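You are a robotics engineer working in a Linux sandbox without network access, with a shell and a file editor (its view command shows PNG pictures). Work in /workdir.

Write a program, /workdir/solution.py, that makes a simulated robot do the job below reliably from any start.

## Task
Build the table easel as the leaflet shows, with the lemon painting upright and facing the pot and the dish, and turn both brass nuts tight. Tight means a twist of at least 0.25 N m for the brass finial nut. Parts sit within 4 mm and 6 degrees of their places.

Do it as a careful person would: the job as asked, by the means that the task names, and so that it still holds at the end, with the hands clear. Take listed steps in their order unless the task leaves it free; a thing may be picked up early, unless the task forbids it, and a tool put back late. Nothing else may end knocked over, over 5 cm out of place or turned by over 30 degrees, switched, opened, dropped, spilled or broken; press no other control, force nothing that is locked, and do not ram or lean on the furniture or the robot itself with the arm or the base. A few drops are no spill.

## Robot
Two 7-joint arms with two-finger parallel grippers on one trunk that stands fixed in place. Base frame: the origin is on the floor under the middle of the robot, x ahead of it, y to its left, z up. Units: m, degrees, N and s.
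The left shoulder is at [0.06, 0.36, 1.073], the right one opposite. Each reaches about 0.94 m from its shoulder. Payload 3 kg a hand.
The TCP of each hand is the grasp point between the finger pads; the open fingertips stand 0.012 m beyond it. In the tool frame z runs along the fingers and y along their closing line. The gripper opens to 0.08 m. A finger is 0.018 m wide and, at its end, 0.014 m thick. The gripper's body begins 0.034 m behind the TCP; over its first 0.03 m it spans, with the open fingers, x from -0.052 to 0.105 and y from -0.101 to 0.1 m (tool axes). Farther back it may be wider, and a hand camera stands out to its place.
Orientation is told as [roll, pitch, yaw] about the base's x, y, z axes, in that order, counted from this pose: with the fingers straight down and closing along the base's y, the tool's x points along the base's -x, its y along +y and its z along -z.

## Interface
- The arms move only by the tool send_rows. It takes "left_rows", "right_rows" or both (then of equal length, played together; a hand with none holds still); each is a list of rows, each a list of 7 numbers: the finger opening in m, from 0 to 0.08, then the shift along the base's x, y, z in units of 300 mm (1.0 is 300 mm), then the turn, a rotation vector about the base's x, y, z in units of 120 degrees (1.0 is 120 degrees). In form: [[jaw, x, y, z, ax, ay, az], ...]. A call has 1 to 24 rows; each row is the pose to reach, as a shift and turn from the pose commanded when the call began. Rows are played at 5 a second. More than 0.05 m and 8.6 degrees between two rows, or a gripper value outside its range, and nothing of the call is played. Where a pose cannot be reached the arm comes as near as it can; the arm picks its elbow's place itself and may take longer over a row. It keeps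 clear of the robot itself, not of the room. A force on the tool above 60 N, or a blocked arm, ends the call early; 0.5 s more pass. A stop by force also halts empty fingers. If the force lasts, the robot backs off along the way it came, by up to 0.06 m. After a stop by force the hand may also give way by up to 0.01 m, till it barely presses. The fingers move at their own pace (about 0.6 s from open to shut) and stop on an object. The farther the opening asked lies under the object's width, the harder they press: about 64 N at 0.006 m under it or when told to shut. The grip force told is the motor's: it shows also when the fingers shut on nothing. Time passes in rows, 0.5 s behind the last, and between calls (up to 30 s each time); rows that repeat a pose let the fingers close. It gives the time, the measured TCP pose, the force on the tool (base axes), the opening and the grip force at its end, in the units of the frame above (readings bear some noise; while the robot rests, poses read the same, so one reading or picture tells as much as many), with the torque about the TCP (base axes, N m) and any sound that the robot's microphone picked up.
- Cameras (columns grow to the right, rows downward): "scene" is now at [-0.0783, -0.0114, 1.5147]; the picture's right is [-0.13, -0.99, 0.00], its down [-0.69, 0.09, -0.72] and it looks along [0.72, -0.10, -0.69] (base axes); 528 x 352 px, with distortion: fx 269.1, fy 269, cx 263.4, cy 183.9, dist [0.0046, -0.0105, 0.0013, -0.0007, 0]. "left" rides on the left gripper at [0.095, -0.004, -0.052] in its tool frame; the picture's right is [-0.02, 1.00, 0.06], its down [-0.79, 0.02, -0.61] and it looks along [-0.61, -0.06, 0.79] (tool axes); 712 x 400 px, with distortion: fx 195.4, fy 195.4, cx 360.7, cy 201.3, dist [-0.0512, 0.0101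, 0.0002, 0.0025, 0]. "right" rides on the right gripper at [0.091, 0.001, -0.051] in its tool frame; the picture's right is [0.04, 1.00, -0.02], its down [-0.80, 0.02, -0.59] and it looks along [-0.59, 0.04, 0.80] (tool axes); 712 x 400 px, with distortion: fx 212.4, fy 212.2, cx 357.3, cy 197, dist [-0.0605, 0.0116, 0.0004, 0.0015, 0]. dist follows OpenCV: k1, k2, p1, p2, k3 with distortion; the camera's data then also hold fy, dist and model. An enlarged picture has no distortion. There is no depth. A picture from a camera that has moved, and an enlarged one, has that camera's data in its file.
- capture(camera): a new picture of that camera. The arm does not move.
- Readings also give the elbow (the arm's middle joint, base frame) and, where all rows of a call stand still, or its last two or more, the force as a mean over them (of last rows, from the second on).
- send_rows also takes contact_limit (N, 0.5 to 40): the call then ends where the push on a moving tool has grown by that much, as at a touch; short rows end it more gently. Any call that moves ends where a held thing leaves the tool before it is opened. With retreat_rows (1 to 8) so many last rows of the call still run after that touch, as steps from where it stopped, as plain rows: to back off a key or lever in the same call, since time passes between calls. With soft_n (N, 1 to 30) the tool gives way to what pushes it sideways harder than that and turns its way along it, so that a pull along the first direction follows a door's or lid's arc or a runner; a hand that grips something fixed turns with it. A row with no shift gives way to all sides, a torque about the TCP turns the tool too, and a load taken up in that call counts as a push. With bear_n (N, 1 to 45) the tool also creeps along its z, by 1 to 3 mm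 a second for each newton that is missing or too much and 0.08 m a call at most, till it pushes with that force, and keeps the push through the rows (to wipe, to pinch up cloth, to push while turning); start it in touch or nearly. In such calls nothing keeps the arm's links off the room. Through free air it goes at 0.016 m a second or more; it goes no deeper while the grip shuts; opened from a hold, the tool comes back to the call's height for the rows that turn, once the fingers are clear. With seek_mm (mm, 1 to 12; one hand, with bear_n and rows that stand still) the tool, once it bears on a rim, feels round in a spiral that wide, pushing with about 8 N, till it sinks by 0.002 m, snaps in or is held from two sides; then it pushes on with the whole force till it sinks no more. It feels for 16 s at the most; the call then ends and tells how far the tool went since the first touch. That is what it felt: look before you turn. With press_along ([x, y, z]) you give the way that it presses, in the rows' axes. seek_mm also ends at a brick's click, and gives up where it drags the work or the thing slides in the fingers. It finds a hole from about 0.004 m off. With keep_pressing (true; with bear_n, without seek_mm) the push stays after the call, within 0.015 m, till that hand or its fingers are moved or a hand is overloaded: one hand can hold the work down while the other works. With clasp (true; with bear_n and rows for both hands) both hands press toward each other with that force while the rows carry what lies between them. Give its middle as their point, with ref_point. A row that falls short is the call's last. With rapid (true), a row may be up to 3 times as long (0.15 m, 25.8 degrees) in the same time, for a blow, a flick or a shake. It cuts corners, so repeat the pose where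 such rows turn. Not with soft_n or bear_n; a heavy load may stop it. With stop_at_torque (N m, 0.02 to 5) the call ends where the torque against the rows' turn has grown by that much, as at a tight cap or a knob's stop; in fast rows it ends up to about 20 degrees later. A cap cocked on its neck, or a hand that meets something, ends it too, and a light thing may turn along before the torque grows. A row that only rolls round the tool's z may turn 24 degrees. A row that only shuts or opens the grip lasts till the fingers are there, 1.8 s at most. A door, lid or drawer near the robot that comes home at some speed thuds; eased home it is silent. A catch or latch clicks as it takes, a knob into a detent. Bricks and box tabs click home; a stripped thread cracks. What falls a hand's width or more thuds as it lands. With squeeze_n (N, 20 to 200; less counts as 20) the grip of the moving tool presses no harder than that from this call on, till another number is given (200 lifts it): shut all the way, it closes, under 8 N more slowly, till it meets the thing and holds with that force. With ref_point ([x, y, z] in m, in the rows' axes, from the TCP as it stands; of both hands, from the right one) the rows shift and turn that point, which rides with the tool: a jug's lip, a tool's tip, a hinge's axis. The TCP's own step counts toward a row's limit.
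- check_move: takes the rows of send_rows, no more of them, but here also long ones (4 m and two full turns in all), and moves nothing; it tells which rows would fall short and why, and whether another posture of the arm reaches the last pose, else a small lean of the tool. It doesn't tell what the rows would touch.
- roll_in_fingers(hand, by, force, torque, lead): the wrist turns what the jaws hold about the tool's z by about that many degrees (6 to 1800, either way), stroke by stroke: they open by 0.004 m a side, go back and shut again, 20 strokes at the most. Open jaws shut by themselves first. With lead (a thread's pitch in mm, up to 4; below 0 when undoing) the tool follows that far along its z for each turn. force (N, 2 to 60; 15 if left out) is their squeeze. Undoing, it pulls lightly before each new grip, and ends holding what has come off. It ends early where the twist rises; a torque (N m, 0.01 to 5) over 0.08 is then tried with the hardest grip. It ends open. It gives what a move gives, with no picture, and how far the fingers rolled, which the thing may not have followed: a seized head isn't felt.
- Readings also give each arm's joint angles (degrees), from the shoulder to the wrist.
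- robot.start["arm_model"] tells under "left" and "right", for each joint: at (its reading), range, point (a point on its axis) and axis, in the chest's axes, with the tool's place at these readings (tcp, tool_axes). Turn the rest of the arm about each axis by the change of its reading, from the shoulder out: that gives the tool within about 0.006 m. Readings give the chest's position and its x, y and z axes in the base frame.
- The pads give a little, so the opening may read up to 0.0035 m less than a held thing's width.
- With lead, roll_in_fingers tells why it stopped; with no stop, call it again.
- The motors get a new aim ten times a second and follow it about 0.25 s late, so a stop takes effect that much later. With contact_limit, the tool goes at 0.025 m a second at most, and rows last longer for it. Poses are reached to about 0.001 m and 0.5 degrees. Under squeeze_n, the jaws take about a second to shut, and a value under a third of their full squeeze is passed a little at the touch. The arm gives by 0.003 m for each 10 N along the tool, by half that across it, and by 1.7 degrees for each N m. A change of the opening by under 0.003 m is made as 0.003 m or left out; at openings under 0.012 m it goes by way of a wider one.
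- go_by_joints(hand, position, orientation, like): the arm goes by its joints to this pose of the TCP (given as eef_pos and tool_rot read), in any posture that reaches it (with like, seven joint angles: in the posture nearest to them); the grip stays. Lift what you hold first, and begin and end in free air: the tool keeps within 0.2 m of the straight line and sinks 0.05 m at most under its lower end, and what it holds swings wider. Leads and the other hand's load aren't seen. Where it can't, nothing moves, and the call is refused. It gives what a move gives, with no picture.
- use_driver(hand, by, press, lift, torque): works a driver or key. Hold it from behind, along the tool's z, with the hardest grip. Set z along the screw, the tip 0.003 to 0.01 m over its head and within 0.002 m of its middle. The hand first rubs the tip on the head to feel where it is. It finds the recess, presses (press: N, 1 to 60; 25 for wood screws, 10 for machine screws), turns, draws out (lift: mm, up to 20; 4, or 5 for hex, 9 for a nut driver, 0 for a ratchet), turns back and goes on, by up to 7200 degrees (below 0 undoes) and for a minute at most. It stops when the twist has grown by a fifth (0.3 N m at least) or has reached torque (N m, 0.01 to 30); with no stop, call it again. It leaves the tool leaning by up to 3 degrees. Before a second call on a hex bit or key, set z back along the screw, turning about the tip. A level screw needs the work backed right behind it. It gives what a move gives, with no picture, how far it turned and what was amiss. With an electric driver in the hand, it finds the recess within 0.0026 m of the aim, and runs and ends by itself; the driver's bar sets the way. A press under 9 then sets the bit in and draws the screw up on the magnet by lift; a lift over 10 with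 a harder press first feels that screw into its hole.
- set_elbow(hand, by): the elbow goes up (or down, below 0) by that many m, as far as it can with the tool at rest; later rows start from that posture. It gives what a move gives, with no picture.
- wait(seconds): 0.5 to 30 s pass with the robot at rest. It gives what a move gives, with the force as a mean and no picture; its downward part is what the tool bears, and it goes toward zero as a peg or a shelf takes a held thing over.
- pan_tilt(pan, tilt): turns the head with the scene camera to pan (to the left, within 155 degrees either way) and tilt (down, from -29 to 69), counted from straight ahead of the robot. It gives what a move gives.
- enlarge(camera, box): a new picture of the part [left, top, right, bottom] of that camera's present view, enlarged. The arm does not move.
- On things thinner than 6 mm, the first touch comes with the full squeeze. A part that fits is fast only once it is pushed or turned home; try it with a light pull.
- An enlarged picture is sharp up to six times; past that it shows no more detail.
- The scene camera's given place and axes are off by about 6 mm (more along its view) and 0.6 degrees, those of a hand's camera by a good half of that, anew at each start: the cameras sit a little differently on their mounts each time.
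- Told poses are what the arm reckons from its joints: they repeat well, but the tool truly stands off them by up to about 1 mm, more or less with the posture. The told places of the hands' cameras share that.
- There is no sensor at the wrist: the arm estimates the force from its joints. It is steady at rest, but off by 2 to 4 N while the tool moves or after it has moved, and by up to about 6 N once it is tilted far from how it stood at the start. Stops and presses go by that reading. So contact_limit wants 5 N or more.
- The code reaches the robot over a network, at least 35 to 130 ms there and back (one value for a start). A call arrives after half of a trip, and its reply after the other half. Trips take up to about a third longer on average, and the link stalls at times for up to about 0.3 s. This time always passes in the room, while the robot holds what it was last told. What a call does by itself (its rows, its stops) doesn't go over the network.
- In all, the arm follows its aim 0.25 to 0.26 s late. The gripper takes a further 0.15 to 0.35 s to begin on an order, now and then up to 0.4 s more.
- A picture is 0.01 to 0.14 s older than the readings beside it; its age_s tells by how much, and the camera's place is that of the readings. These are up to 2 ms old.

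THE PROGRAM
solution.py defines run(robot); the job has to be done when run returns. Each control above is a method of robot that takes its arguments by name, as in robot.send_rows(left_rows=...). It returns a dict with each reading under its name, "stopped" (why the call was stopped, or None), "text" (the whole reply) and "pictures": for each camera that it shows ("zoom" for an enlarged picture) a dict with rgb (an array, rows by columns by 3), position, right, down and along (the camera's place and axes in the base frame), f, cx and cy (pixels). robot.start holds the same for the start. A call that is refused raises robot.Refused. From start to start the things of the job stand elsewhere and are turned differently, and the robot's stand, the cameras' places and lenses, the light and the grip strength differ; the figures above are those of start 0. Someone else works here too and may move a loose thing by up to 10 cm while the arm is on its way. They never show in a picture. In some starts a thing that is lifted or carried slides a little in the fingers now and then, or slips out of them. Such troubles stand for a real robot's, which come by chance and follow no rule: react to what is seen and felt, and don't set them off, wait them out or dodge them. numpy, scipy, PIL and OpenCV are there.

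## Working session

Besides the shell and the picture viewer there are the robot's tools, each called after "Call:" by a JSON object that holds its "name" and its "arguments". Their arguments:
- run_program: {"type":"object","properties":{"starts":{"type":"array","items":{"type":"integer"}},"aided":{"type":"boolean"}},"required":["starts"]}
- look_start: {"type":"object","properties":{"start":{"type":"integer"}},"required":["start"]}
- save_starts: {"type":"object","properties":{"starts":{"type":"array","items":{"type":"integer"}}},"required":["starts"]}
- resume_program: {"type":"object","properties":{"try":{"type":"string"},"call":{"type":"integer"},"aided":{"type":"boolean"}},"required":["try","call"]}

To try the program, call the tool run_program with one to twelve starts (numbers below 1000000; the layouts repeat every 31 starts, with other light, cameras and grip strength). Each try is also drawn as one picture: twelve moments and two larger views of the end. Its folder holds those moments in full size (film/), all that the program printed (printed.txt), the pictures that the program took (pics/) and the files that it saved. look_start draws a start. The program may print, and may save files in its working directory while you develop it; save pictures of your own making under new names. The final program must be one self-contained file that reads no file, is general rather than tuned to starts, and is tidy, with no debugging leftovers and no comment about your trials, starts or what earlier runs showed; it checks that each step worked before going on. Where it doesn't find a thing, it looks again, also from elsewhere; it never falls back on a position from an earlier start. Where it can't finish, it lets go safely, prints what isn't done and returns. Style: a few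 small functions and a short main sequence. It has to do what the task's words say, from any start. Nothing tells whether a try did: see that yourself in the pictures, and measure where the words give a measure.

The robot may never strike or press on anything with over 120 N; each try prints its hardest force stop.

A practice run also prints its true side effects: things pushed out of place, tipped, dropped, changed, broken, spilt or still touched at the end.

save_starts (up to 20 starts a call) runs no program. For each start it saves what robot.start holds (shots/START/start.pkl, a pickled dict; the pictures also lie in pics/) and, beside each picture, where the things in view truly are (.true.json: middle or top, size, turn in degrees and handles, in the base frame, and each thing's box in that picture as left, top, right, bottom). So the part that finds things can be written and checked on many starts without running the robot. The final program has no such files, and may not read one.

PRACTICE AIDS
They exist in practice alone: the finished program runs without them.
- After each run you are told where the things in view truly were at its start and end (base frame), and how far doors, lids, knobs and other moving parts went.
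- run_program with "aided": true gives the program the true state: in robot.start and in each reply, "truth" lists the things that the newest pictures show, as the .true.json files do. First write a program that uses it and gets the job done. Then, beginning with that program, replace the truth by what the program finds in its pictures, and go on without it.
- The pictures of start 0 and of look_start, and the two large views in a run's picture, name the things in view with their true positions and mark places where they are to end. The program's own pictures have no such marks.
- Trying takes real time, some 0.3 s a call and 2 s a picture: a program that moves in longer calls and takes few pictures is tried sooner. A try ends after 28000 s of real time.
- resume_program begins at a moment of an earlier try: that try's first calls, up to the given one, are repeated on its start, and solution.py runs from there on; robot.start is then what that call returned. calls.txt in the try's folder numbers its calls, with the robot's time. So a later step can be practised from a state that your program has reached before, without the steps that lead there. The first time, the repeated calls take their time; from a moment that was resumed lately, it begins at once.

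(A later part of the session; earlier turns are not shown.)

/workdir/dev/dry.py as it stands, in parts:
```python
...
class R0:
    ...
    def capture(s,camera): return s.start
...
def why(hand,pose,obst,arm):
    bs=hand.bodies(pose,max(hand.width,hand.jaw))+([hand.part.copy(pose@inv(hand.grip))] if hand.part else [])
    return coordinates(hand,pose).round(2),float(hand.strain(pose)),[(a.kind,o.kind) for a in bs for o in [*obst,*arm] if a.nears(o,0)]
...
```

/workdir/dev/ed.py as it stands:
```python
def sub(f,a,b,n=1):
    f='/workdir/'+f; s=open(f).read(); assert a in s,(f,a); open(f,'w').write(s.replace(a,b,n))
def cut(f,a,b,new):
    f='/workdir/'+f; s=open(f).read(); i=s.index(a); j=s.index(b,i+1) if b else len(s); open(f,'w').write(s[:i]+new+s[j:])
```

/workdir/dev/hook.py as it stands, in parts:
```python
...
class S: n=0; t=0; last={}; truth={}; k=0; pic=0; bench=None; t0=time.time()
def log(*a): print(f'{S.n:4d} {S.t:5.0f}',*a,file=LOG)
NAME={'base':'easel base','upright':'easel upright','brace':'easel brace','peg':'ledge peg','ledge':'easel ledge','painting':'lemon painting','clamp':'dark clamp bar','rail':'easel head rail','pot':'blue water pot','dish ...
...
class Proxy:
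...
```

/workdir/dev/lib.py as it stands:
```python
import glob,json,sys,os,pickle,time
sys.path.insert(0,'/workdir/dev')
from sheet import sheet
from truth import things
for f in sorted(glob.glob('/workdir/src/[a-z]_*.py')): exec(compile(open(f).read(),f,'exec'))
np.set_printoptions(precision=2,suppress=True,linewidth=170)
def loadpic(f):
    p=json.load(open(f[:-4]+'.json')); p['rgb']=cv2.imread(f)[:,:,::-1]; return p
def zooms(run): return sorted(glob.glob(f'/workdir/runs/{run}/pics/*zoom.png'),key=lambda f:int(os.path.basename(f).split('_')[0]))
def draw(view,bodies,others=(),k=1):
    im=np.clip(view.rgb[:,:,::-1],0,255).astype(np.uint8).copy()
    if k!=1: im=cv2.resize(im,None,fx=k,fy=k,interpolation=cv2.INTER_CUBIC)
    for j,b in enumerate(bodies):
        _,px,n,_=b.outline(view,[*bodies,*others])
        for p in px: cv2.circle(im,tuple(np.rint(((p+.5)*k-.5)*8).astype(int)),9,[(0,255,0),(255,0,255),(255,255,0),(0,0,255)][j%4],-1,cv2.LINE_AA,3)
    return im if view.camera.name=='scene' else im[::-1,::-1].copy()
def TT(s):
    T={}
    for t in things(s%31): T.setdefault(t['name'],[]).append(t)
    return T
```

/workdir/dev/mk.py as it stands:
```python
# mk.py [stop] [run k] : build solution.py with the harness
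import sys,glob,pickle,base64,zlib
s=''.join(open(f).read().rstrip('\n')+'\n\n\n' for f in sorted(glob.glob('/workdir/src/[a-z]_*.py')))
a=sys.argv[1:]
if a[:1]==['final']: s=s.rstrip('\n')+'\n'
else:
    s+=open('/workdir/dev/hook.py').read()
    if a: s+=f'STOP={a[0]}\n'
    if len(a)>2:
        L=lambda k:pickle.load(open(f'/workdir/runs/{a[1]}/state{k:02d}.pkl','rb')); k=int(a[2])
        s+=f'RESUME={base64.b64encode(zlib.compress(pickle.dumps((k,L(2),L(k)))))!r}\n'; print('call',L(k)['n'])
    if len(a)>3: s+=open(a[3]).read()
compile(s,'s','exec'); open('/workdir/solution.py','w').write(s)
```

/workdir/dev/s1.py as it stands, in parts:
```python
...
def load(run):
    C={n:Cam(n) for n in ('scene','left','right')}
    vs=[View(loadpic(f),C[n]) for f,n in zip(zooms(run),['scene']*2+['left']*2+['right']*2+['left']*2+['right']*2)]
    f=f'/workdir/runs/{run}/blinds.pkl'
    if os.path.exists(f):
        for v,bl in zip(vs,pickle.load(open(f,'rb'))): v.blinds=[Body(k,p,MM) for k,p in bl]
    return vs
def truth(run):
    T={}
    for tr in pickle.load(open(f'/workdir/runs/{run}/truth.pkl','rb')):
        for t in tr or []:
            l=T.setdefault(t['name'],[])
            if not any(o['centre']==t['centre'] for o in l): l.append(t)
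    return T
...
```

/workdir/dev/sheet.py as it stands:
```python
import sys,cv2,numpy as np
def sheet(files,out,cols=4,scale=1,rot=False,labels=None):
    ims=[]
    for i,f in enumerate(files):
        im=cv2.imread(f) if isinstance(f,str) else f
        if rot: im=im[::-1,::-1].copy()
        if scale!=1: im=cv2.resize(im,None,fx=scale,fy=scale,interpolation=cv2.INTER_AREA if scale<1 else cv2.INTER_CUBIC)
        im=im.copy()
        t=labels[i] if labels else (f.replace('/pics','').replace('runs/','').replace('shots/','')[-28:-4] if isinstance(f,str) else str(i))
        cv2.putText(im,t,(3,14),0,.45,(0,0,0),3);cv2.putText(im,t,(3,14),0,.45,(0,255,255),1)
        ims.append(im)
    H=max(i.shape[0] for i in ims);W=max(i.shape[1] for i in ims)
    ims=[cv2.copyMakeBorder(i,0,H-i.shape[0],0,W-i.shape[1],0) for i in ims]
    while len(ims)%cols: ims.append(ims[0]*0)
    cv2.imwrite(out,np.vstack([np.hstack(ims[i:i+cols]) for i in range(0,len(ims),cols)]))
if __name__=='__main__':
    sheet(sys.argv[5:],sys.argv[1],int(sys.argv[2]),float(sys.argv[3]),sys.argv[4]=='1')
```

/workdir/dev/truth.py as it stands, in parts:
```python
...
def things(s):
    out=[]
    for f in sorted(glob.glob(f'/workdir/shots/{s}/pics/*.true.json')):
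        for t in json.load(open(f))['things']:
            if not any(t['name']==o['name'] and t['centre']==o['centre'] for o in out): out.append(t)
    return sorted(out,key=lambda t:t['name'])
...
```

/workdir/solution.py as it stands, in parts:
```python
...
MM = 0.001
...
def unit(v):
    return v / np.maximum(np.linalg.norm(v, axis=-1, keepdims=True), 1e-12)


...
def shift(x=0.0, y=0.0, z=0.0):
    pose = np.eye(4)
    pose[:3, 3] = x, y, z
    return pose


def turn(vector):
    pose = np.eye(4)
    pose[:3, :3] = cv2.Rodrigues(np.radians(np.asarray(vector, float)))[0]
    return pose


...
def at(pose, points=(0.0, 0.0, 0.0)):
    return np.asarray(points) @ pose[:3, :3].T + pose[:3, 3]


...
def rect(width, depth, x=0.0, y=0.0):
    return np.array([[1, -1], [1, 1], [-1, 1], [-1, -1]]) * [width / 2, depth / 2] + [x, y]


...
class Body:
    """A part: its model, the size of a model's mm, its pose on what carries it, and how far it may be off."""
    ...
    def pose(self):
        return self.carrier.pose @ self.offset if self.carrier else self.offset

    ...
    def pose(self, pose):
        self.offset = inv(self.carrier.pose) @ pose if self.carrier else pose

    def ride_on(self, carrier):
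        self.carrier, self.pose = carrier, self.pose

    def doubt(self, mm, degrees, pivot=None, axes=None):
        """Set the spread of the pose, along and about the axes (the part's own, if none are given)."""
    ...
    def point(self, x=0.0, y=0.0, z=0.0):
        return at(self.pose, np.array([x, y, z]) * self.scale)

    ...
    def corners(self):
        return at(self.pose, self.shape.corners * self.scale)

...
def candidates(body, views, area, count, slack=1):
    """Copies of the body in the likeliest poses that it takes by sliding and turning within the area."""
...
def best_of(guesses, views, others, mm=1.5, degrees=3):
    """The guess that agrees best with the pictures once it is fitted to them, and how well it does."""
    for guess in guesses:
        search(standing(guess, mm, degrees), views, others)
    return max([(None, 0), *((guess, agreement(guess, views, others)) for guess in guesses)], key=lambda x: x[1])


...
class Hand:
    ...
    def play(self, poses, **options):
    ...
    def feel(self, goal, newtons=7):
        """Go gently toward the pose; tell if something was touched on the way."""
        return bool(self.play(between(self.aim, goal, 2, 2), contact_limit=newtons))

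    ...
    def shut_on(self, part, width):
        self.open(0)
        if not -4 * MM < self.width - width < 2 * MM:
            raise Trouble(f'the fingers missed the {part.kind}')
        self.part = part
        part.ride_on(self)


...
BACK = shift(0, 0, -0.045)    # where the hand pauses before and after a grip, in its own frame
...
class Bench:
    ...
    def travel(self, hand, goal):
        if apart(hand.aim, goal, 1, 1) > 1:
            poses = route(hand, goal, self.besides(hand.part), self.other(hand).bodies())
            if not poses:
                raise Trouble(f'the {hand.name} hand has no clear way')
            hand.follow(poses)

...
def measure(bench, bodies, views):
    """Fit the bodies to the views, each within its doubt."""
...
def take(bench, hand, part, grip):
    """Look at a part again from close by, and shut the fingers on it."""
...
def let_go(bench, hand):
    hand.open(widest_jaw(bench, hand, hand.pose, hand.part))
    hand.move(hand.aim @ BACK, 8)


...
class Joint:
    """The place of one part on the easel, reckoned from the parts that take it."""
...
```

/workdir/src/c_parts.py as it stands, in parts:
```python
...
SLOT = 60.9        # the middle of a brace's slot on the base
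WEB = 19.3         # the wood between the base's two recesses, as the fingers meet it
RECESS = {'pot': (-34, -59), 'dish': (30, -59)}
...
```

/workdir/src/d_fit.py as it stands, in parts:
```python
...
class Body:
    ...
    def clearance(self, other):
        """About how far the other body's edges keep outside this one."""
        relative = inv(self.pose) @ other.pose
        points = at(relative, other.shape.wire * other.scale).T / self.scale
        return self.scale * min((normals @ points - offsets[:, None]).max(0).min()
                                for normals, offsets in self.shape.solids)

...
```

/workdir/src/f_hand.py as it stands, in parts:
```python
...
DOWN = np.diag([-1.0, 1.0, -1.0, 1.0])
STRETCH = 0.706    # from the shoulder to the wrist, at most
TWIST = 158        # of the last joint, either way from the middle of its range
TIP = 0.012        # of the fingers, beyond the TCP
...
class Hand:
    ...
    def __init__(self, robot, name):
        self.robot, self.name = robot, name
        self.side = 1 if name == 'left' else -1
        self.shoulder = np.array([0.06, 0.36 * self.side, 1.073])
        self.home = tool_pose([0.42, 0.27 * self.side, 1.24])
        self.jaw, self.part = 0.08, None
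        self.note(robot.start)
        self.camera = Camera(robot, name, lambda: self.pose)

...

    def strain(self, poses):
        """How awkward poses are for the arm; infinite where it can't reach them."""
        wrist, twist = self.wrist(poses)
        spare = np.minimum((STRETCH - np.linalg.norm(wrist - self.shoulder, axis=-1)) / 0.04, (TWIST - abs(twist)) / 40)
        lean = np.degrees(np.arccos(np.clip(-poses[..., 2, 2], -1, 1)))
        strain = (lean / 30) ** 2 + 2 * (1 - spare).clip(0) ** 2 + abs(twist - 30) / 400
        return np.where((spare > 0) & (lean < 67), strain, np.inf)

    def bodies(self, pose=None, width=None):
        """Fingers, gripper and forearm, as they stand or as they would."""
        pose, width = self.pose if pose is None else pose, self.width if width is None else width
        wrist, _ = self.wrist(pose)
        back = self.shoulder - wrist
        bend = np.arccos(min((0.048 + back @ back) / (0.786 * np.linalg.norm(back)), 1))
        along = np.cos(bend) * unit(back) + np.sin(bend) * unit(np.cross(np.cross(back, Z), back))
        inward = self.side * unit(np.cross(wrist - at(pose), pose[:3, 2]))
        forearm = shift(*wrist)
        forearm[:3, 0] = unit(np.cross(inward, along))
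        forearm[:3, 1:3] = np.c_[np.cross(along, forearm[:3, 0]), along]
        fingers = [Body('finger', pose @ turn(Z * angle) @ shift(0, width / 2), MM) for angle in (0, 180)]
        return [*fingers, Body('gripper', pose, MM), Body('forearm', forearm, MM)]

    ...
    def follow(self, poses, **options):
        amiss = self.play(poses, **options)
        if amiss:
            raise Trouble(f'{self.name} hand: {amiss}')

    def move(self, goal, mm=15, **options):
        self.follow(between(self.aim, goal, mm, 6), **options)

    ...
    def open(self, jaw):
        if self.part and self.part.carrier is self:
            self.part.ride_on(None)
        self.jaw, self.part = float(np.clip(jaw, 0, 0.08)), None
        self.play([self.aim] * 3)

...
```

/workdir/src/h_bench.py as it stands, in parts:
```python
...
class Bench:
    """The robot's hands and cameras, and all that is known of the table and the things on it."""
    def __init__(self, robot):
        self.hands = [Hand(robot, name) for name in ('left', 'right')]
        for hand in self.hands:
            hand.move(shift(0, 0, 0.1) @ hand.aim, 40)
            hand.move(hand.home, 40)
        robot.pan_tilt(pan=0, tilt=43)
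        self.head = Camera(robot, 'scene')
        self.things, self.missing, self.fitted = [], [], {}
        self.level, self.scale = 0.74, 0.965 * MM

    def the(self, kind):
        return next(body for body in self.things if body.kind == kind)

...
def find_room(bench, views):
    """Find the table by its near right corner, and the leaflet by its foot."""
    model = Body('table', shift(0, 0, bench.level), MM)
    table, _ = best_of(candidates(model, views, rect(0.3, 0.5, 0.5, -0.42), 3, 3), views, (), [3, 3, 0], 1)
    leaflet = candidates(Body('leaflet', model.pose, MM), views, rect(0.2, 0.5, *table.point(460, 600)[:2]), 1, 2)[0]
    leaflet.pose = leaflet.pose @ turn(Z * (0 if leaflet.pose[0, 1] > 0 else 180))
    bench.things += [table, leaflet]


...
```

View /tmp/s.jpg

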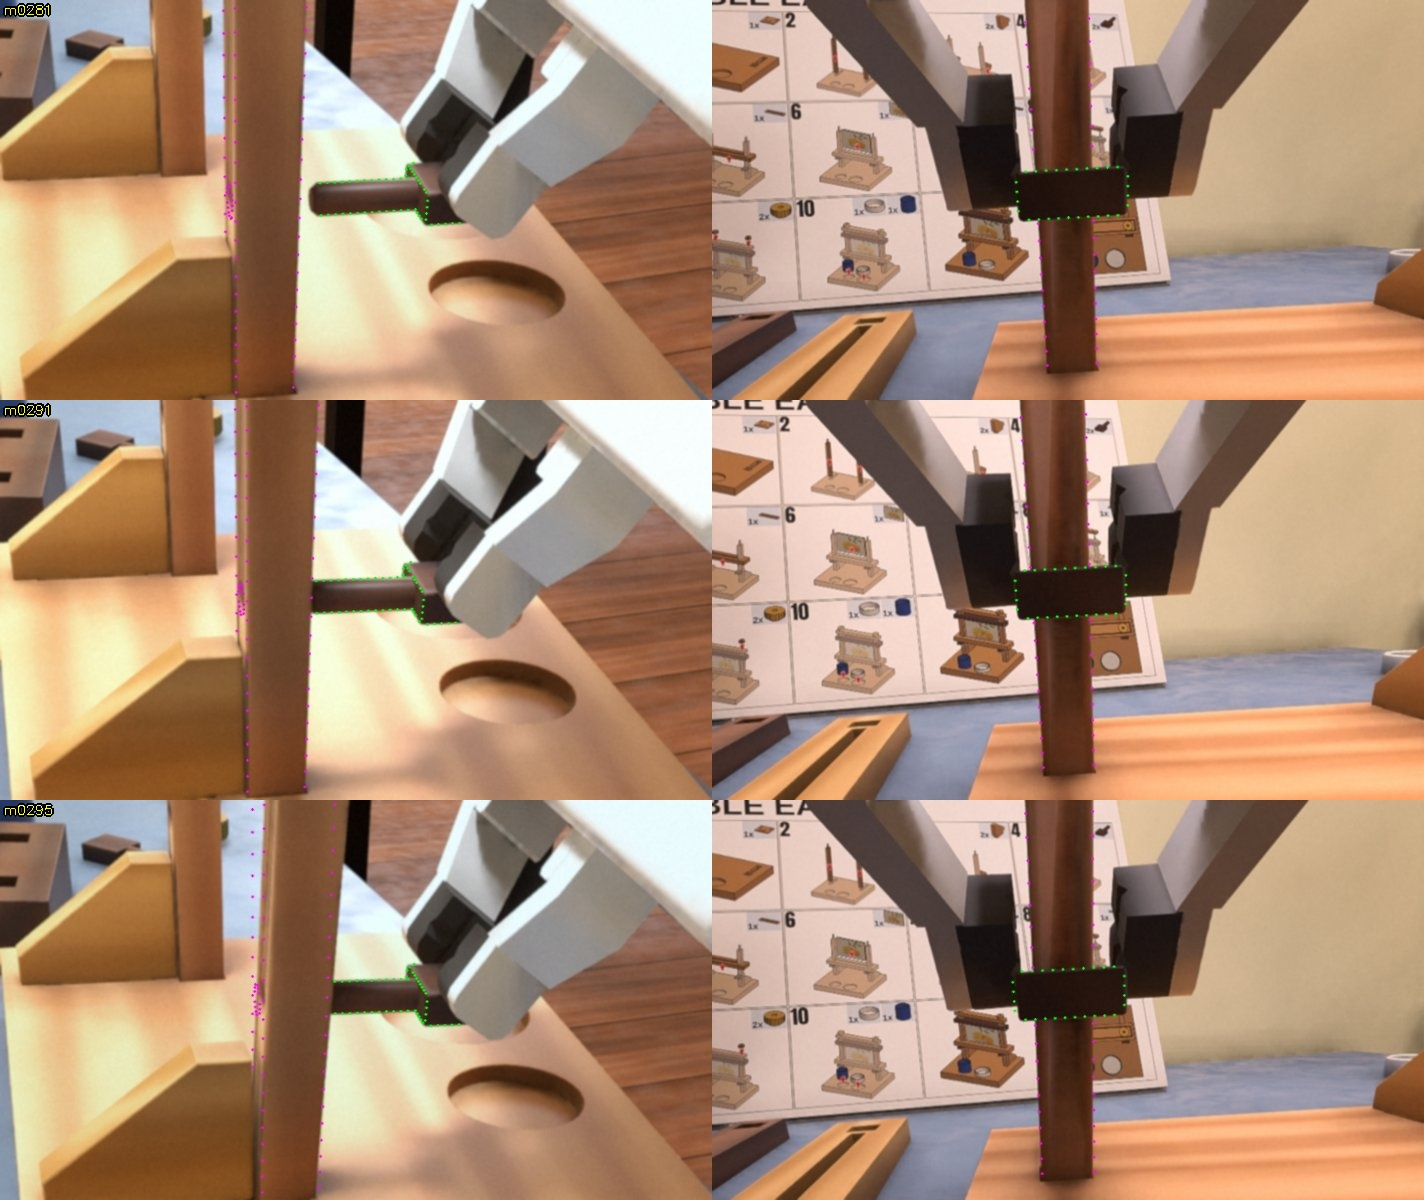

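```bash
cd /workdir/dev && df -h /workdir | tail -1; du -sh ../runs/014_start8; sed -n '289,296p' ../runs/014_start8/calls.txt; grep -c leant ../runs/014_start8/log.txt; python - <<'E'
from ed import *
sub('src/f_hand.py',"""STRETCH = 0.706 ""","""UPPER_ARM, FOREARM = 0.3266, 0.3928
STRETCH = 0.706 """)
sub('src/f_hand.py',"[0.42, 0.27 * self.side, 1.24]","[0.48, 0.33 * self.side, 1.21]")
sub('src/f_hand.py','''    def strain(self, poses):
        """How awkward poses are for the arm; infinite where it can't reach them."""
        wrist, twist = self.wrist(poses)
''','''    def elbow(self, wrist):
        reach = wrist - self.shoulder
        length = np.linalg.norm(reach, axis=-1, keepdims=True)
        along = (UPPER_ARM ** 2 - FOREARM ** 2 + length ** 2) / (2 * length)
        rise = np.sqrt(np.maximum(UPPER_ARM ** 2 - along ** 2, 0))
        return self.shoulder + along * unit(reach) + rise * unit(Z - unit(reach) * unit(reach)[..., 2:])

    def strain(self, poses):
        """How awkward poses are for the arm; infinite where it can't reach them or its elbow nears the wall."""
        wrist, twist = self.wrist(poses)
        elbow = self.elbow(wrist)
        tucked_in = elbow[..., 1] < 0.368 + 0.25 * np.maximum(elbow[..., 0] - 0.12, 0)
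''')
sub('src/f_hand.py',"(spare > 0) & (lean < 67)","(spare > 0) & (lean < 67) & tucked_in")
cut('src/f_hand.py',"        back = self.shoulder - wrist\n        bend","        inward =","        along = unit(self.elbow(wrist) - wrist)\n")
cut('src/h_bench.py',"        for hand in self.hands:\n            hand.move(shift(0, 0, 0.1)","        robot.pan_tilt","")
sub('src/h_bench.py',"""    table, _ = best_of(candidates(model, views, rect(0.3, 0.5, 0.5, -0.42), 3, 3), views, (), [3, 3, 0], 1)
""","""    ahead = [body for body in candidates(model, views, rect(0.3, 0.5, 0.5, -0.42), 40, 3) if body.pose[0, 0] > 0.9]
    table, _ = best_of(ahead[:4], views, (), [3, 3, 0], 1)
""")
sub('src/c_parts.py',"WEB = 19.3 ","WEB = 17   ")
E
cat > /tmp/x.py <<'E'
def mid(robot,blob):
    m=pickle.loads(zlib.decompress(base64.b64decode(blob))); B=Bench(robot)
    B.things=[Body(k,p,s) for k,p,s,*_ in m['things']+m['bodies']]; B.scale=B.the('base').scale; B.level=B.the('base').corners()[:,2].min()
    for _,n,mt,_ in m['views']: B.hands[n=='right'].camera.mount=mt
    return B
def show(h,tag=''):
    l=S.last;n=h.name; log(tag,at(h.pose)*1000,'F',l[n+'_ft_force'],'T',l[n+'_torque'],'w',l[n+'_width'])
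def tr(B,*kinds):
    B.hands[0].robot.capture(camera='left')
    for k in kinds: log('   truth',k,[(t['centre'],t['yaw'],t.get('tilt')) for t in S.truth.get(NAME[k],[])])
def run(robot):
    B=mid(Proxy(robot),BLOB); L,R=B.hands; peg,up=B.things[-2:]
    B.fitted['upright',-1]=up; j=Joint(B,'peg',-1); peg.pose=j.pose(7); R.part=peg; peg.ride_on(R)
    look=lambda:B.look(L.camera,up.point(0,-12,73),.05)
    look(); tr(B,'peg','upright','base')
    let_go(B,R); look(); tr(B,'peg','upright','base')
    B.look(R.camera,up.point(0,-12,73),.03)
    behind = shift(0, -22 * j.scale) @ turn(Z * 90) @ turn(Y * -35) @ DOWN @ shift(0.009, 0, -TIP)
    R.open(0); start=j.pose(0)@behind; R.move(start@BACK); R.move(start,8); look()
    for d in range(4,34,3):
        R.follow([j.pose(d)@behind]*3); show(R,d); look(); tr(B,'peg','base')
    R.move(start,8); look(); tr(B,'peg','upright','base')
E
python - <<'E'
import zlib,base64
open('/tmp/x.py','a').write(f"BLOB={base64.b64encode(zlib.compress(open('/workdir/runs/014_start8/m0291.pkl','rb').read()))!r}\n")
E
python mk.py 99; cat /tmp/x.py >> ../solution.py
```

```text
/dev/vda        252G  2.0G   80G   3% /
64M	../runs/014_start8
289 381.6 s send_rows
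290 381.7 s enlarge
291 381.7 s enlarge
292 384.2 s send_rows
293 385.1 s send_rows
294 385.1 s enlarge
295 385.2 s enlarge
296 386.2 s send_rows
0
```

Call:
{"name": "resume_program", "arguments": {"try": "014_start8", "call": 292, "aided": true}}

```text
start 8: the program ran to its end; ended at 407 s after 48 calls; force stops 0; side effects: none; picture: runs/017_start8/film.png
truly, at the start (base frame, m): easel base middle [0.744, -0.038, 0.759], turned -88.0 degrees; easel upright middle [0.75, -0.23, 0.859], turned 68.0 degrees; easel brace middle [0.697, -0.208, 0.79], turned -112.0 degrees; ledge peg middle [0.596, -0.292, 0.75], turned 33.0 degrees; easel upright middle [0.729, -0.281, 0.859], turned -21.0 degrees; easel brace middle [0.676, -0.259, 0.79], turned -112.0 degrees; ledge peg middle [0.566, -0.228, 0.75], turned -74.0 degrees; easel ledge middle [0.772, 0.132, 0.754], turned -9.0 degrees; lemon painting middle [0.618, 0.243, 0.793], turned 118.0 degrees; dark clamp bar middle [0.828, 0.204, 0.753], turned -7.0 degrees; easel head rail middle [0.837, 0.295, 0.752], turned -7.0 degrees; blue water pot middle [0.648, -0.351, 0.766], turned -1.0 degrees; white paint dish middle [0.882, -0.363, 0.755], turned 11.0 degrees; brass finial nut middle [0.549, -0.311, 0.752], turned -60.0 degrees; brass finial nut middle [0.558, -0.157, 0.752], turned -98.0 degrees; parts block middle [0.709, -0.243, 0.761], turned -112.0 degrees
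truly, at the end (base frame, m): easel base middle [0.654, -0.015, 0.759], turned -113.0 degrees; easel upright middle [0.648, -0.094, 0.859], turned 68.0 degrees; easel brace middle [0.681, -0.107, 0.787], turned -113.0 degrees; ledge peg middle [0.596, -0.292, 0.75], turned 33.0 degrees; easel upright middle [0.706, 0.044, 0.859], turned 67.0 degrees; easel brace middle [0.739, 0.03, 0.787], turned -113.0 degrees; ledge peg middle [0.679, 0.052, 0.822], turned -106.0 degrees; easel ledge middle [0.772, 0.132, 0.754], turned -9.0 degrees; lemon painting middle [0.618, 0.243, 0.793], turned 118.0 degrees; dark clamp bar middle [0.828, 0.204, 0.753], turned -7.0 degrees; easel head rail middle [0.837, 0.295, 0.752], turned -7.0 degrees; blue water pot middle [0.648, -0.351, 0.766], turned -1.0 degrees; white paint dish middle [0.882, -0.363, 0.755], turned 11.0 degrees; brass finial nut middle [0.549, -0.311, 0.752], turned -60.0 degrees; brass finial nut middle [0.522, -0.38, 0.752], turned -143.0 degrees; slotted block middle [0.618, 0.243, 0.756], turned -62.0 degrees
```

```bash
cd /workdir/runs/017_start8 && cut -c1-200 log.txt | sed 's/(\[0.596, -0.292, 0.75\], 33.0, 0)//'; F=($(ls pics/*zoom.png)); python ../../dev/sheet.py /tmp/s.jpg 3 .75 1 ${F[0]} ${F[1]} ${F[2]} ${F[3]} ${F[5]} ${F[7]} ${F[9]} ${F[12]} ${F[14]}
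```

```text
   6   385    truth peg [, ([0.657, 0.053, 0.823], -106.0, 1)]
   6   385    truth upright [([0.643, -0.099, 0.859], 75.0, 0), ([0.686, 0.045, 0.859], 75.0, 2)]
   6   385    truth base [([0.639, -0.02, 0.759], -105.0, 0)]
  10   389    truth peg [, ([0.655, 0.053, 0.822], -106.0, 2)]
  10   389    truth upright [([0.643, -0.099, 0.859], 75.0, 0), ([0.683, 0.045, 0.859], 75.0, 0)]
  10   389    truth base [([0.639, -0.02, 0.759], -105.0, 0)]
  16   394 4 [616.9  62.8 827.2] F [1.5, 1.0, -1.4] T [0.0, -0.08, -0.08] w 0.0
  18   394    truth peg [, ([0.655, 0.053, 0.822], -106.0, 2)]
  18   394    truth base [([0.639, -0.02, 0.759], -105.0, 0)]
  19   396 7 [619.9  62.2 827.4] F [-2.1, 0.1, -0.4] T [0.06, 0.01, -0.09] w 0.0
  21   396    truth peg [, ([0.657, 0.053, 0.823], -106.0, 0)]
  21   396    truth base [([0.639, -0.02, 0.759], -105.0, 0)]
  22   397 10 [621.9  61.6 827.6] F [-5.0, 1.6, -0.5] T [0.18, -0.19, -0.13] w 0.0
  24   397    truth peg [, ([0.659, 0.053, 0.823], -106.0, 0)]
  24   397    truth base [([0.64, -0.02, 0.759], -106.0, 0)]
  25   398 13 [624.8  60.9 827.2] F [-3.9, -1.3, -0.8] T [0.5, -0.06, -0.06] w 0.0
  27   398    truth peg [, ([0.663, 0.053, 0.823], -106.0, 1)]
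  27   398    truth base [([0.642, -0.019, 0.759], -107.0, 0)]
  28   399 16 [627.5  59.9 827.2] F [-3.1, 1.2, 0.7] T [0.21, 0.04, -0.22] w 0.0
  30   399    truth peg [, ([0.666, 0.053, 0.823], -106.0, 1)]
  30   399    truth base [([0.644, -0.018, 0.759], -108.0, 0)]
  31   401 19 [630.7  59.6 827.2] F [-3.5, -0.2, -1.0] T [0.23, -0.05, -0.09] w 0.0
  33   401    truth peg [, ([0.669, 0.053, 0.823], -106.0, 1)]
  33   401    truth base [([0.646, -0.018, 0.759], -109.0, 0)]
  34   402 22 [633.6  58.  827.1] F [-2.7, 0.2, -1.3] T [0.01, 0.03, -0.23] w 0.0
  36   402    truth peg [, ([0.672, 0.053, 0.823], -106.0, 2)]
  36   402    truth base [([0.648, -0.017, 0.759], -110.0, 0)]
  37   403 25 [636.4  57.4 827.2] F [-4.4, -0.3, -1.1] T [0.22, -0.08, -0.1] w 0.0
  39   403    truth peg [, ([0.675, 0.053, 0.823], -106.0, 2)]
  39   403    truth base [([0.65, -0.016, 0.759], -111.0, 0)]
  40   404 28 [639.2  57.2 827. ] F [-3.3, 0.2, -1.3] T [-0.06, 0.06, -0.32] w 0.0
  42   404    truth peg [, ([0.678, 0.053, 0.823], -106.0, 2)]
  42   404    truth base [([0.652, -0.016, 0.759], -112.0, 0)]
  43   406 31 [642.6  55.9 826.7] F [-2.7, -0.2, -2.1] T [0.09, 0.02, -0.3] w 0.0
  45   406    truth peg [, ([0.681, 0.053, 0.823], -105.0, 2)]
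  45   406    truth base [([0.654, -0.015, 0.759], -113.0, 0)]
  48   407    truth peg [, ([0.679, 0.052, 0.822], -106.0, 4)]
  48   407    truth upright [([0.648, -0.094, 0.859], 68.0, 0), ([0.706, 0.044, 0.859], 67.0, 0)]
  48   407    truth base [([0.654, -0.015, 0.759], -113.0, 0)]
```

View /tmp/s.jpg

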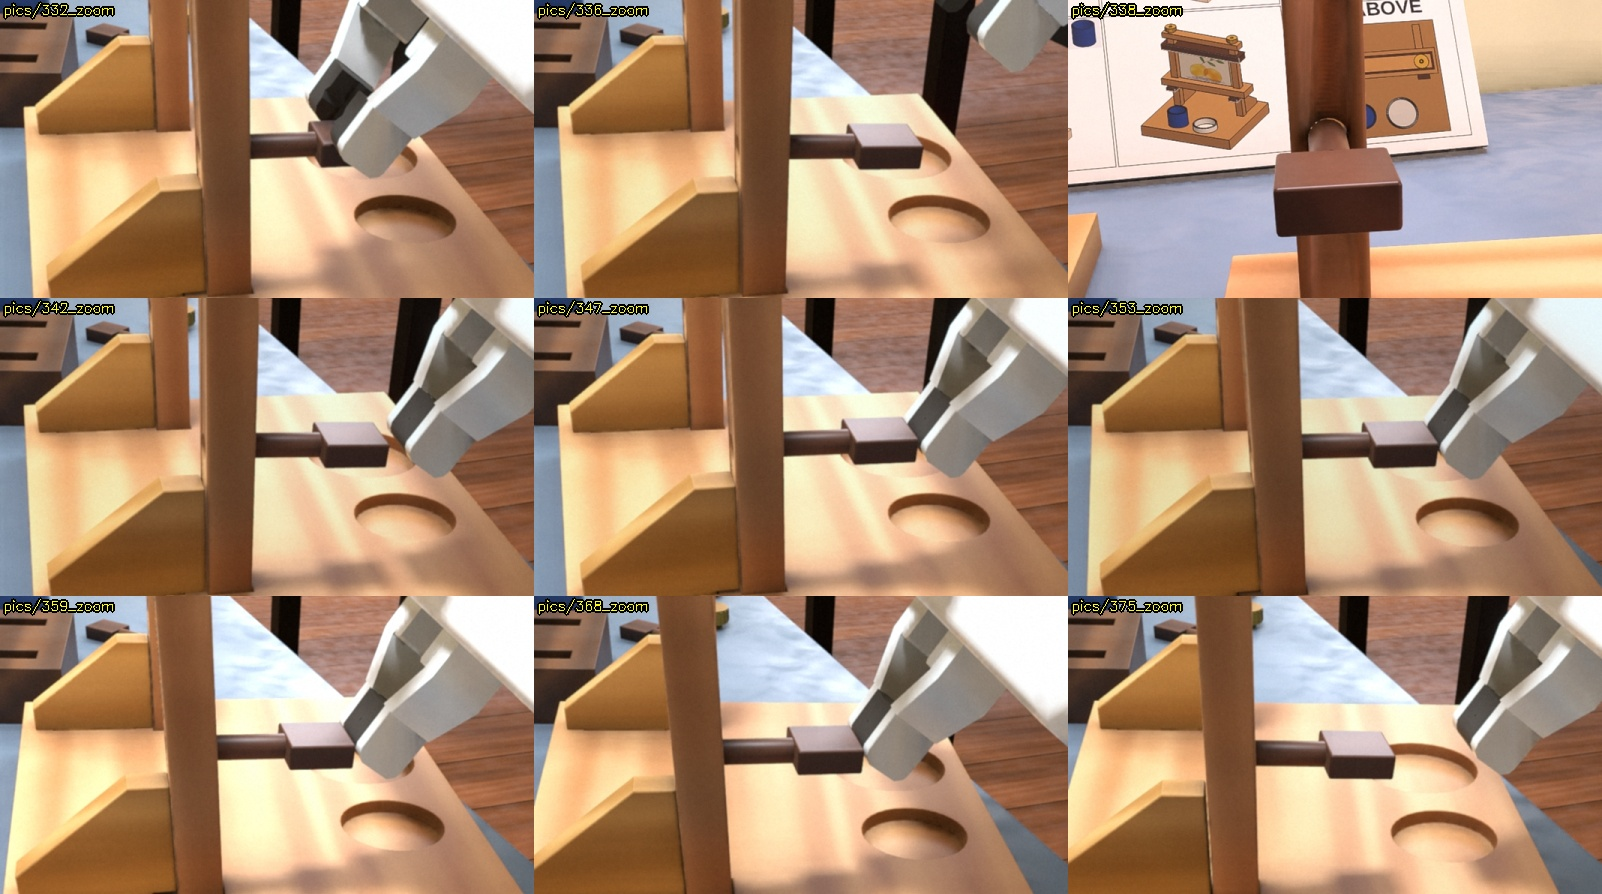

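```bash
cd /workdir/dev && python - <<'E'
s=open('/tmp/x.py').read()
open('xlib.py','w').write(s[:s.index('def run')])
E
cat > mx.sh <<'E'
#!/bin/bash
# mx.sh run mNNNN : experiment /tmp/x.py on top of the harness, with the state of that measurement
cd /workdir/dev; python mk.py 99; cat xlib.py /tmp/x.py >> ../solution.py
python -c "
import zlib,base64
print('BLOB=%r'%base64.b64encode(zlib.compress(open('/workdir/runs/$1/$2.pkl','rb').read())))" >> ../solution.py
E
chmod +x mx.sh; cat > /tmp/x.py <<'E'
def run(robot):
    B=mid(Proxy(robot),BLOB); L,R=B.hands; peg,up=B.things[-2:]; up2=B.the('upright')
    B.fitted['upright',-1]=up; j=Joint(B,'peg',-1); peg.pose=j.pose(7); R.part=peg; peg.ride_on(R)
    let_go(B,R); B.travel(L,L.home)
    g=shift(0,0,186*B.scale)@turn(Z*180)@turn(Y*-30)@DOWN
    take(B,R,up2,g); R.play([R.aim]*5,bear_n=30,keep_pressing=True,press_along=[0,0,-1]); show(R,'hold')
    g=shift(0,-15*B.scale,4*B.scale)@turn(Z*90)@turn(Y*-47)@DOWN
    L.jaw=.04; B.travel(L,peg.pose@g@BACK)
    measure(B,[peg.doubt(2,1.5),up.doubt(2,.5)],[B.look(L.camera,peg.point(),.05),B.look(R.camera,peg.point(),.05)])
    L.feel(peg.pose@g); L.shut_on(peg,.02); show(L,'g'); a=L.aim; w=j.pose()[:3,1]
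    for d in range(2,27,2):
        L.follow([shift(*w*d*MM)@a]*3); show(L,d); show(R,'   R'); B.look(R.camera,up.point(0,-12,73),.05); tr(B,'peg','base')
    let_go(B,L); B.look(L.camera,up.point(0,-12,73),.05); tr(B,'peg','upright','base')
E
./mx.sh 014_start8 m0291
```

```text
(no output)
```

Call:
{"name": "resume_program", "arguments": {"try": "014_start8", "call": 292, "aided": true}}

```text
start 8: the program crashed; ended at 411 s after 14 calls; force stops 0; side effects: easel post is still touched; picture: runs/018_start8/film.png
truly, at the start (base frame, m): easel base middle [0.744, -0.038, 0.759], turned -88.0 degrees; easel upright middle [0.75, -0.23, 0.859], turned 68.0 degrees; easel brace middle [0.697, -0.208, 0.79], turned -112.0 degrees; ledge peg middle [0.596, -0.292, 0.75], turned 33.0 degrees; easel upright middle [0.729, -0.281, 0.859], turned -21.0 degrees; easel brace middle [0.676, -0.259, 0.79], turned -112.0 degrees; ledge peg middle [0.566, -0.228, 0.75], turned -74.0 degrees; easel ledge middle [0.772, 0.132, 0.754], turned -9.0 degrees; lemon painting middle [0.618, 0.243, 0.793], turned 118.0 degrees; dark clamp bar middle [0.828, 0.204, 0.753], turned -7.0 degrees; easel head rail middle [0.837, 0.295, 0.752], turned -7.0 degrees; blue water pot middle [0.648, -0.351, 0.766], turned -1.0 degrees; white paint dish middle [0.882, -0.363, 0.755], turned 11.0 degrees; brass finial nut middle [0.549, -0.311, 0.752], turned -60.0 degrees; brass finial nut middle [0.558, -0.157, 0.752], turned -98.0 degrees; parts block middle [0.709, -0.243, 0.761], turned -112.0 degrees
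truly, at the end (base frame, m): easel base middle [0.639, -0.02, 0.759], turned -105.0 degrees; easel upright middle [0.644, -0.1, 0.859], turned 75.0 degrees; easel brace middle [0.678, -0.108, 0.787], turned -105.0 degrees; ledge peg middle [0.596, -0.292, 0.75], turned 33.0 degrees; easel upright middle [0.683, 0.045, 0.859], turned 75.0 degrees; easel brace middle [0.718, 0.036, 0.787], turned -105.0 degrees; ledge peg middle [0.655, 0.053, 0.822], turned -106.0 degrees; easel ledge middle [0.772, 0.132, 0.754], turned -9.0 degrees; lemon painting middle [0.618, 0.243, 0.793], turned 118.0 degrees; dark clamp bar middle [0.828, 0.204, 0.753], turned -7.0 degrees; easel head rail middle [0.837, 0.295, 0.752], turned -7.0 degrees; blue water pot middle [0.648, -0.351, 0.766], turned -1.0 degrees; white paint dish middle [0.882, -0.363, 0.755], turned 11.0 degrees; brass finial nut middle [0.549, -0.311, 0.752], turned -60.0 degrees; brass finial nut middle [0.522, -0.38, 0.752], turned -143.0 degrees; parts block middle [0.709, -0.243, 0.761], turned -112.0 degrees
Traceback (most recent call last):
  File "solution.py", line 1526, in run
    L.jaw=.04; B.travel(L,peg.pose@g@BACK)
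               ~~~~~~~~^^^^^^^^^^^^^^^^^^^
  File "solution.py", line 823, in travel
    raise Trouble(f'the {hand.name} hand has no clear way')
<run_path>.Trouble: the left hand has no clear way
```

```bash
cd /workdir/runs/018_start8 && cut -c1-200 log.txt | sed 's/(\[0.596, -0.292, 0.75\], 33.0, 0)//' | cut -c11-; tail -3 printed.txt; F=($(ls pics/*zoom.png)); python ../../dev/sheet.py /tmp/s.jpg 3 .6 1 ${F[1]} ${F[2]} ${F[5]} ${F[9]} ${F[15]} ${F[16]}
```

```text
   meas | upr [ 1.4 -2.  -0.   0.1 -0.3 -1. ] a87T[-0.3 -2.   1.7]t0
   feel right False short [-0.4  1.   0.5] F [0.3, 1.3, 1.0]
  grip right upright 16.0/16.0 [  0.9   0.5 185.5] [74.6 28.5 -8.3  0. ] 63.6
 hold [ 643.7 -102.7  937.4] F [-1.8, 2.1, 31.2] T [-0.09, 0.57, -0.1] w 0.016
 !! TROUBLE the left hand has no clear way ['_run_code', '<module>', 'run', 'travel']
  File "solution.py", line 823, in travel
    raise Trouble(f'the {hand.name} hand has no clear way')
<run_path>.Trouble: the left hand has no clear wayTraceback (most recent call last):
  File "/workdir/runs/018_start8/../../dev/sheet.py", line 17, in <module>
    sheet(sys.argv[5:],sys.argv[1],int(sys.argv[2]),float(sys.argv[3]),sys.argv[4]=='1')
    ~~~~~^^^^^^^^^^^^^^^^^^^^^^^^^^^^^^^^^^^^^^^^^^^^^^^^^^^^^^^^^^^^^^^^^^^^^^^^^^^^^^^
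  File "/workdir/runs/018_start8/../../dev/sheet.py", line 12, in sheet
    H=max(i.shape[0] for i in ims);W=max(i.shape[1] for i in ims)
ValueError: max() iterable argument is empty
```

View /tmp/s.jpg

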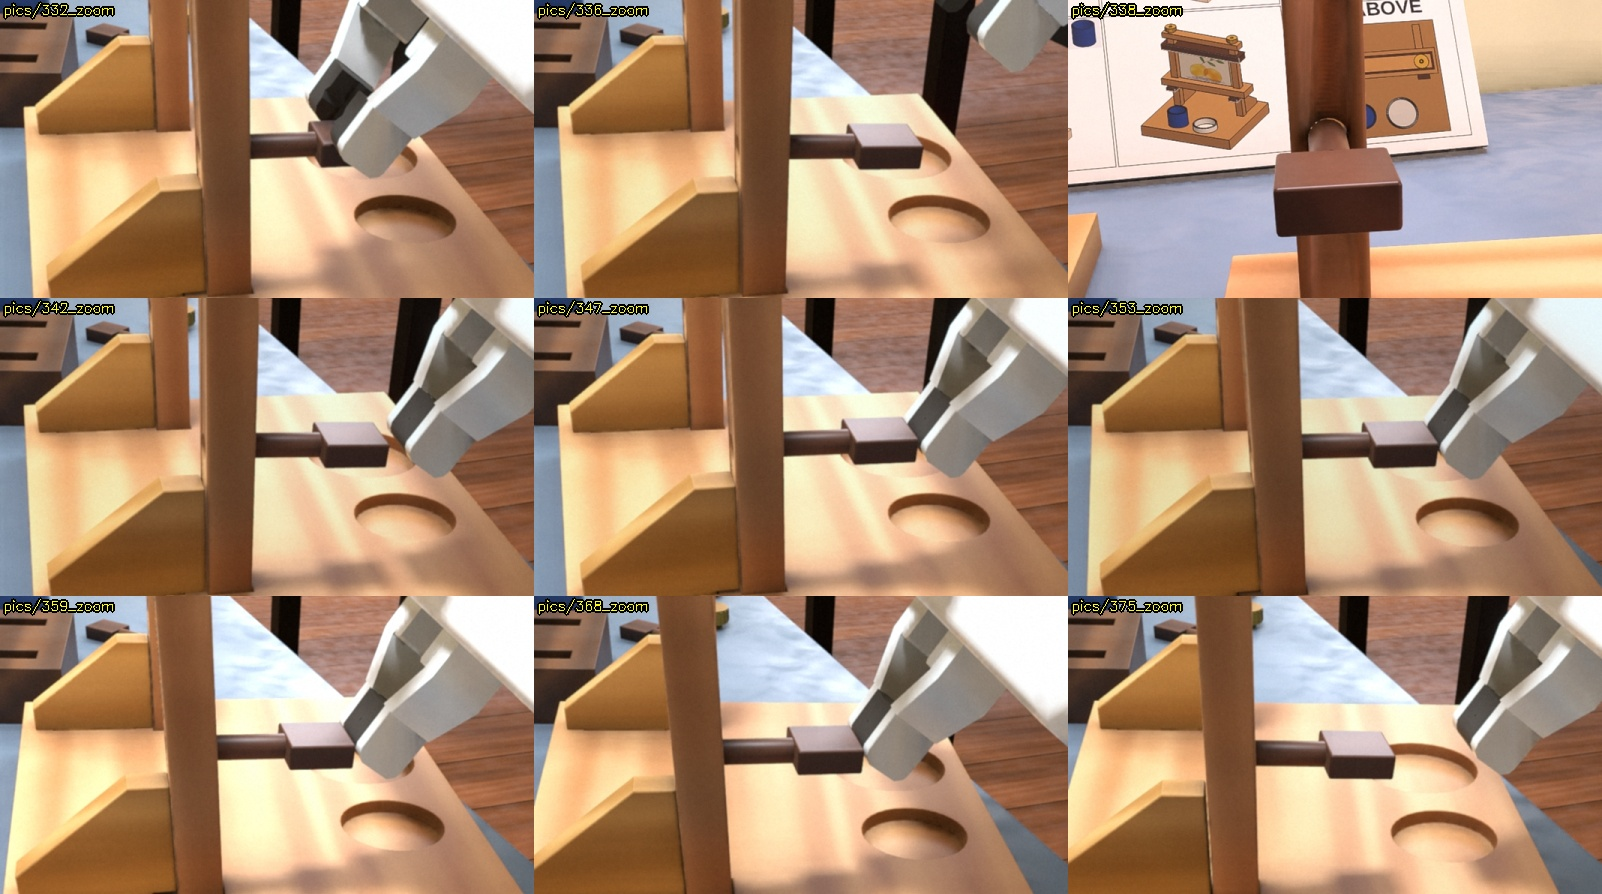

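```bash
cd /workdir/dev && cat > /tmp/q.py <<'E'
import sys; sys.path.insert(0,'/workdir/dev')
from dry import *
m=pickle.load(open('/workdir/runs/014_start8/m0291.pkl','rb')); B=Bench(R0(st)); L,R=B.hands
B.things=[Body(k,p,s) for k,p,s,*_ in m['things']+m['bodies']]; B.scale=B.the('base').scale
peg,up=B.things[-2:]; up2=B.the('upright'); L.aim=L.pose=L.home
for lean in (20,30,45):
  R.pose=R.aim=up2.pose@shift(0,0,186*B.scale)@turn(Z*180)@turn(Y*-lean)@DOWN
  g=shift(0,-15*B.scale,4*B.scale)@turn(Z*90)@turn(Y*-47)@DOWN
  for p in (L.home,peg.pose@g@BACK,peg.pose@shift(0,.026)@g): print(why(L,p,B.things,R.bodies()),L.elbow(L.wrist(p)[0]),min((min(a.clearance(b),b.clearance(a)),a.kind,b.kind) for a in L.bodies(p) for b in R.bodies()))
E
python /tmp/q.py
```

```text
(array([ 0.48,  0.33,  1.21,  0.  ,  0.  , -0.  ,  0.  ]), 0.04771404194993721, []) [0.   0.36 1.39] (np.float64(0.2830749724229069), 'gripper', 'gripper')
(array([  0.6 ,   0.07,   0.86, -16.09, -13.13, -45.24,   0.  ]), 2.5444457435162757, []) [0.27 0.24 1.29] (np.float64(0.03628686068510055), 'gripper', 'gripper')
(array([  0.66,   0.05,   0.83, -16.09, -13.13, -45.24,   0.  ]), 2.542889119601833, []) [0.3  0.23 1.25] (np.float64(0.025967651186014587), 'gripper', 'finger')
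(array([ 0.48,  0.33,  1.21,  0.  ,  0.  , -0.  ,  0.  ]), 0.04771404194993721, []) [0.   0.36 1.39] (np.float64(0.29355242343808824), 'gripper', 'gripper')
(array([  0.6 ,   0.07,   0.86, -16.09, -13.13, -45.24,   0.  ]), 2.5444457435162757, []) [0.27 0.24 1.29] (np.float64(0.040443789860338863), 'gripper', 'gripper')
(array([  0.66,   0.05,   0.83, -16.09, -13.13, -45.24,   0.  ]), 2.542889119601833, []) [0.3  0.23 1.25] (np.float64(0.02487010176003645), 'gripper', 'finger')
(array([ 0.48,  0.33,  1.21,  0.  ,  0.  , -0.  ,  0.  ]), 0.04771404194993721, []) [0.   0.36 1.39] (np.float64(0.30273643678233614), 'gripper', 'finger')
(array([  0.6 ,   0.07,   0.86, -16.09, -13.13, -45.24,   0.  ]), 2.5444457435162757, []) [0.27 0.24 1.29] (np.float64(0.045753635662192364), 'gripper', 'finger')
(array([  0.66,   0.05,   0.83, -16.09, -13.13, -45.24,   0.  ]), 2.542889119601833, []) [0.3  0.23 1.25] (np.float64(0.02978226457203502), 'gripper', 'finger')
```

```bash
cd /workdir/dev && sed -i 's/B.travel(L,peg.pose@g@BACK)/B.travel(L,peg.pose@shift(-.07,-.02)@g@BACK); L.move(peg.pose@g@BACK)/' /tmp/x.py && ./mx.sh 014_start8 m0291
```

```text
(no output)
```

Call:
{"name": "resume_program", "arguments": {"try": "014_start8", "call": 292, "aided": true}}

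```text
start 8: the program crashed; ended at 411 s after 14 calls; force stops 0; side effects: easel post is still touched; picture: runs/019_start8/film.png
truly, at the start (base frame, m): easel base middle [0.744, -0.038, 0.759], turned -88.0 degrees; easel upright middle [0.75, -0.23, 0.859], turned 68.0 degrees; easel brace middle [0.697, -0.208, 0.79], turned -112.0 degrees; ledge peg middle [0.596, -0.292, 0.75], turned 33.0 degrees; easel upright middle [0.729, -0.281, 0.859], turned -21.0 degrees; easel brace middle [0.676, -0.259, 0.79], turned -112.0 degrees; ledge peg middle [0.566, -0.228, 0.75], turned -74.0 degrees; easel ledge middle [0.772, 0.132, 0.754], turned -9.0 degrees; lemon painting middle [0.618, 0.243, 0.793], turned 118.0 degrees; dark clamp bar middle [0.828, 0.204, 0.753], turned -7.0 degrees; easel head rail middle [0.837, 0.295, 0.752], turned -7.0 degrees; blue water pot middle [0.648, -0.351, 0.766], turned -1.0 degrees; white paint dish middle [0.882, -0.363, 0.755], turned 11.0 degrees; brass finial nut middle [0.549, -0.311, 0.752], turned -60.0 degrees; brass finial nut middle [0.558, -0.157, 0.752], turned -98.0 degrees; parts block middle [0.709, -0.243, 0.761], turned -112.0 degrees
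truly, at the end (base frame, m): easel base middle [0.639, -0.02, 0.759], turned -105.0 degrees; easel upright middle [0.644, -0.099, 0.859], turned 75.0 degrees; easel brace middle [0.678, -0.108, 0.787], turned -105.0 degrees; ledge peg middle [0.596, -0.292, 0.75], turned 33.0 degrees; easel upright middle [0.683, 0.045, 0.859], turned 75.0 degrees; easel brace middle [0.718, 0.036, 0.787], turned -105.0 degrees; ledge peg middle [0.655, 0.053, 0.822], turned -106.0 degrees; easel ledge middle [0.772, 0.132, 0.754], turned -9.0 degrees; lemon painting middle [0.618, 0.243, 0.793], turned 118.0 degrees; dark clamp bar middle [0.828, 0.204, 0.753], turned -7.0 degrees; easel head rail middle [0.837, 0.295, 0.752], turned -7.0 degrees; blue water pot middle [0.648, -0.351, 0.766], turned -1.0 degrees; white paint dish middle [0.882, -0.363, 0.755], turned 11.0 degrees; brass finial nut middle [0.549, -0.311, 0.752], turned -60.0 degrees; brass finial nut middle [0.522, -0.38, 0.752], turned -143.0 degrees; parts block middle [0.709, -0.243, 0.761], turned -112.0 degrees
Traceback (most recent call last):
  File "solution.py", line 1526, in run
    L.jaw=.04; B.travel(L,peg.pose@shift(-.07,-.02)@g@BACK); L.move(peg.pose@g@BACK)
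               ~~~~~~~~^^^^^^^^^^^^^^^^^^^^^^^^^^^^^^^^^^^^
  File "solution.py", line 823, in travel
    raise Trouble(f'the {hand.name} hand has no clear way')
<run_path>.Trouble: the left hand has no clear way
```

```bash
cd /workdir/runs/019_start8 && cut -c1-200 log.txt | sed 's/(\[0.596, -0.292, 0.75\], 33.0, 0)//' | cut -c11- | grep -v '^    R'; tail -3 printed.txt; F=($(ls pics/*zoom.png)); python ../../dev/sheet.py /tmp/s.jpg 3 .6 1 ${F[1]} ${F[2]} ${F[5]} ${F[9]} ${F[15]} ${F[16]}
```

```text
   meas | upr [ 0.9 -2.6 -0.   0.3 -0.3 -1.2] a87T[-0.9 -2.9  1.7]t0
   feel right False short [-0.3  1.4  0.4] F [0.3, 0.9, 0.9]
  grip right upright 16.0/16.0 [  1.3   0.8 185.6] [74.5 28.6 -8.2  0. ] 64.1
 hold [ 642.9 -103.7  937.5] F [-3.0, 1.2, 30.1] T [-0.42, 0.43, -0.11] w 0.016
 !! TROUBLE the left hand has no clear way ['_run_code', '<module>', 'run', 'travel']
  File "solution.py", line 823, in travel
    raise Trouble(f'the {hand.name} hand has no clear way')
<run_path>.Trouble: the left hand has no clear wayTraceback (most recent call last):
  File "/workdir/runs/019_start8/../../dev/sheet.py", line 17, in <module>
    sheet(sys.argv[5:],sys.argv[1],int(sys.argv[2]),float(sys.argv[3]),sys.argv[4]=='1')
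    ~~~~~^^^^^^^^^^^^^^^^^^^^^^^^^^^^^^^^^^^^^^^^^^^^^^^^^^^^^^^^^^^^^^^^^^^^^^^^^^^^^^^
  File "/workdir/runs/019_start8/../../dev/sheet.py", line 12, in sheet
    H=max(i.shape[0] for i in ims);W=max(i.shape[1] for i in ims)
ValueError: max() iterable argument is empty
```

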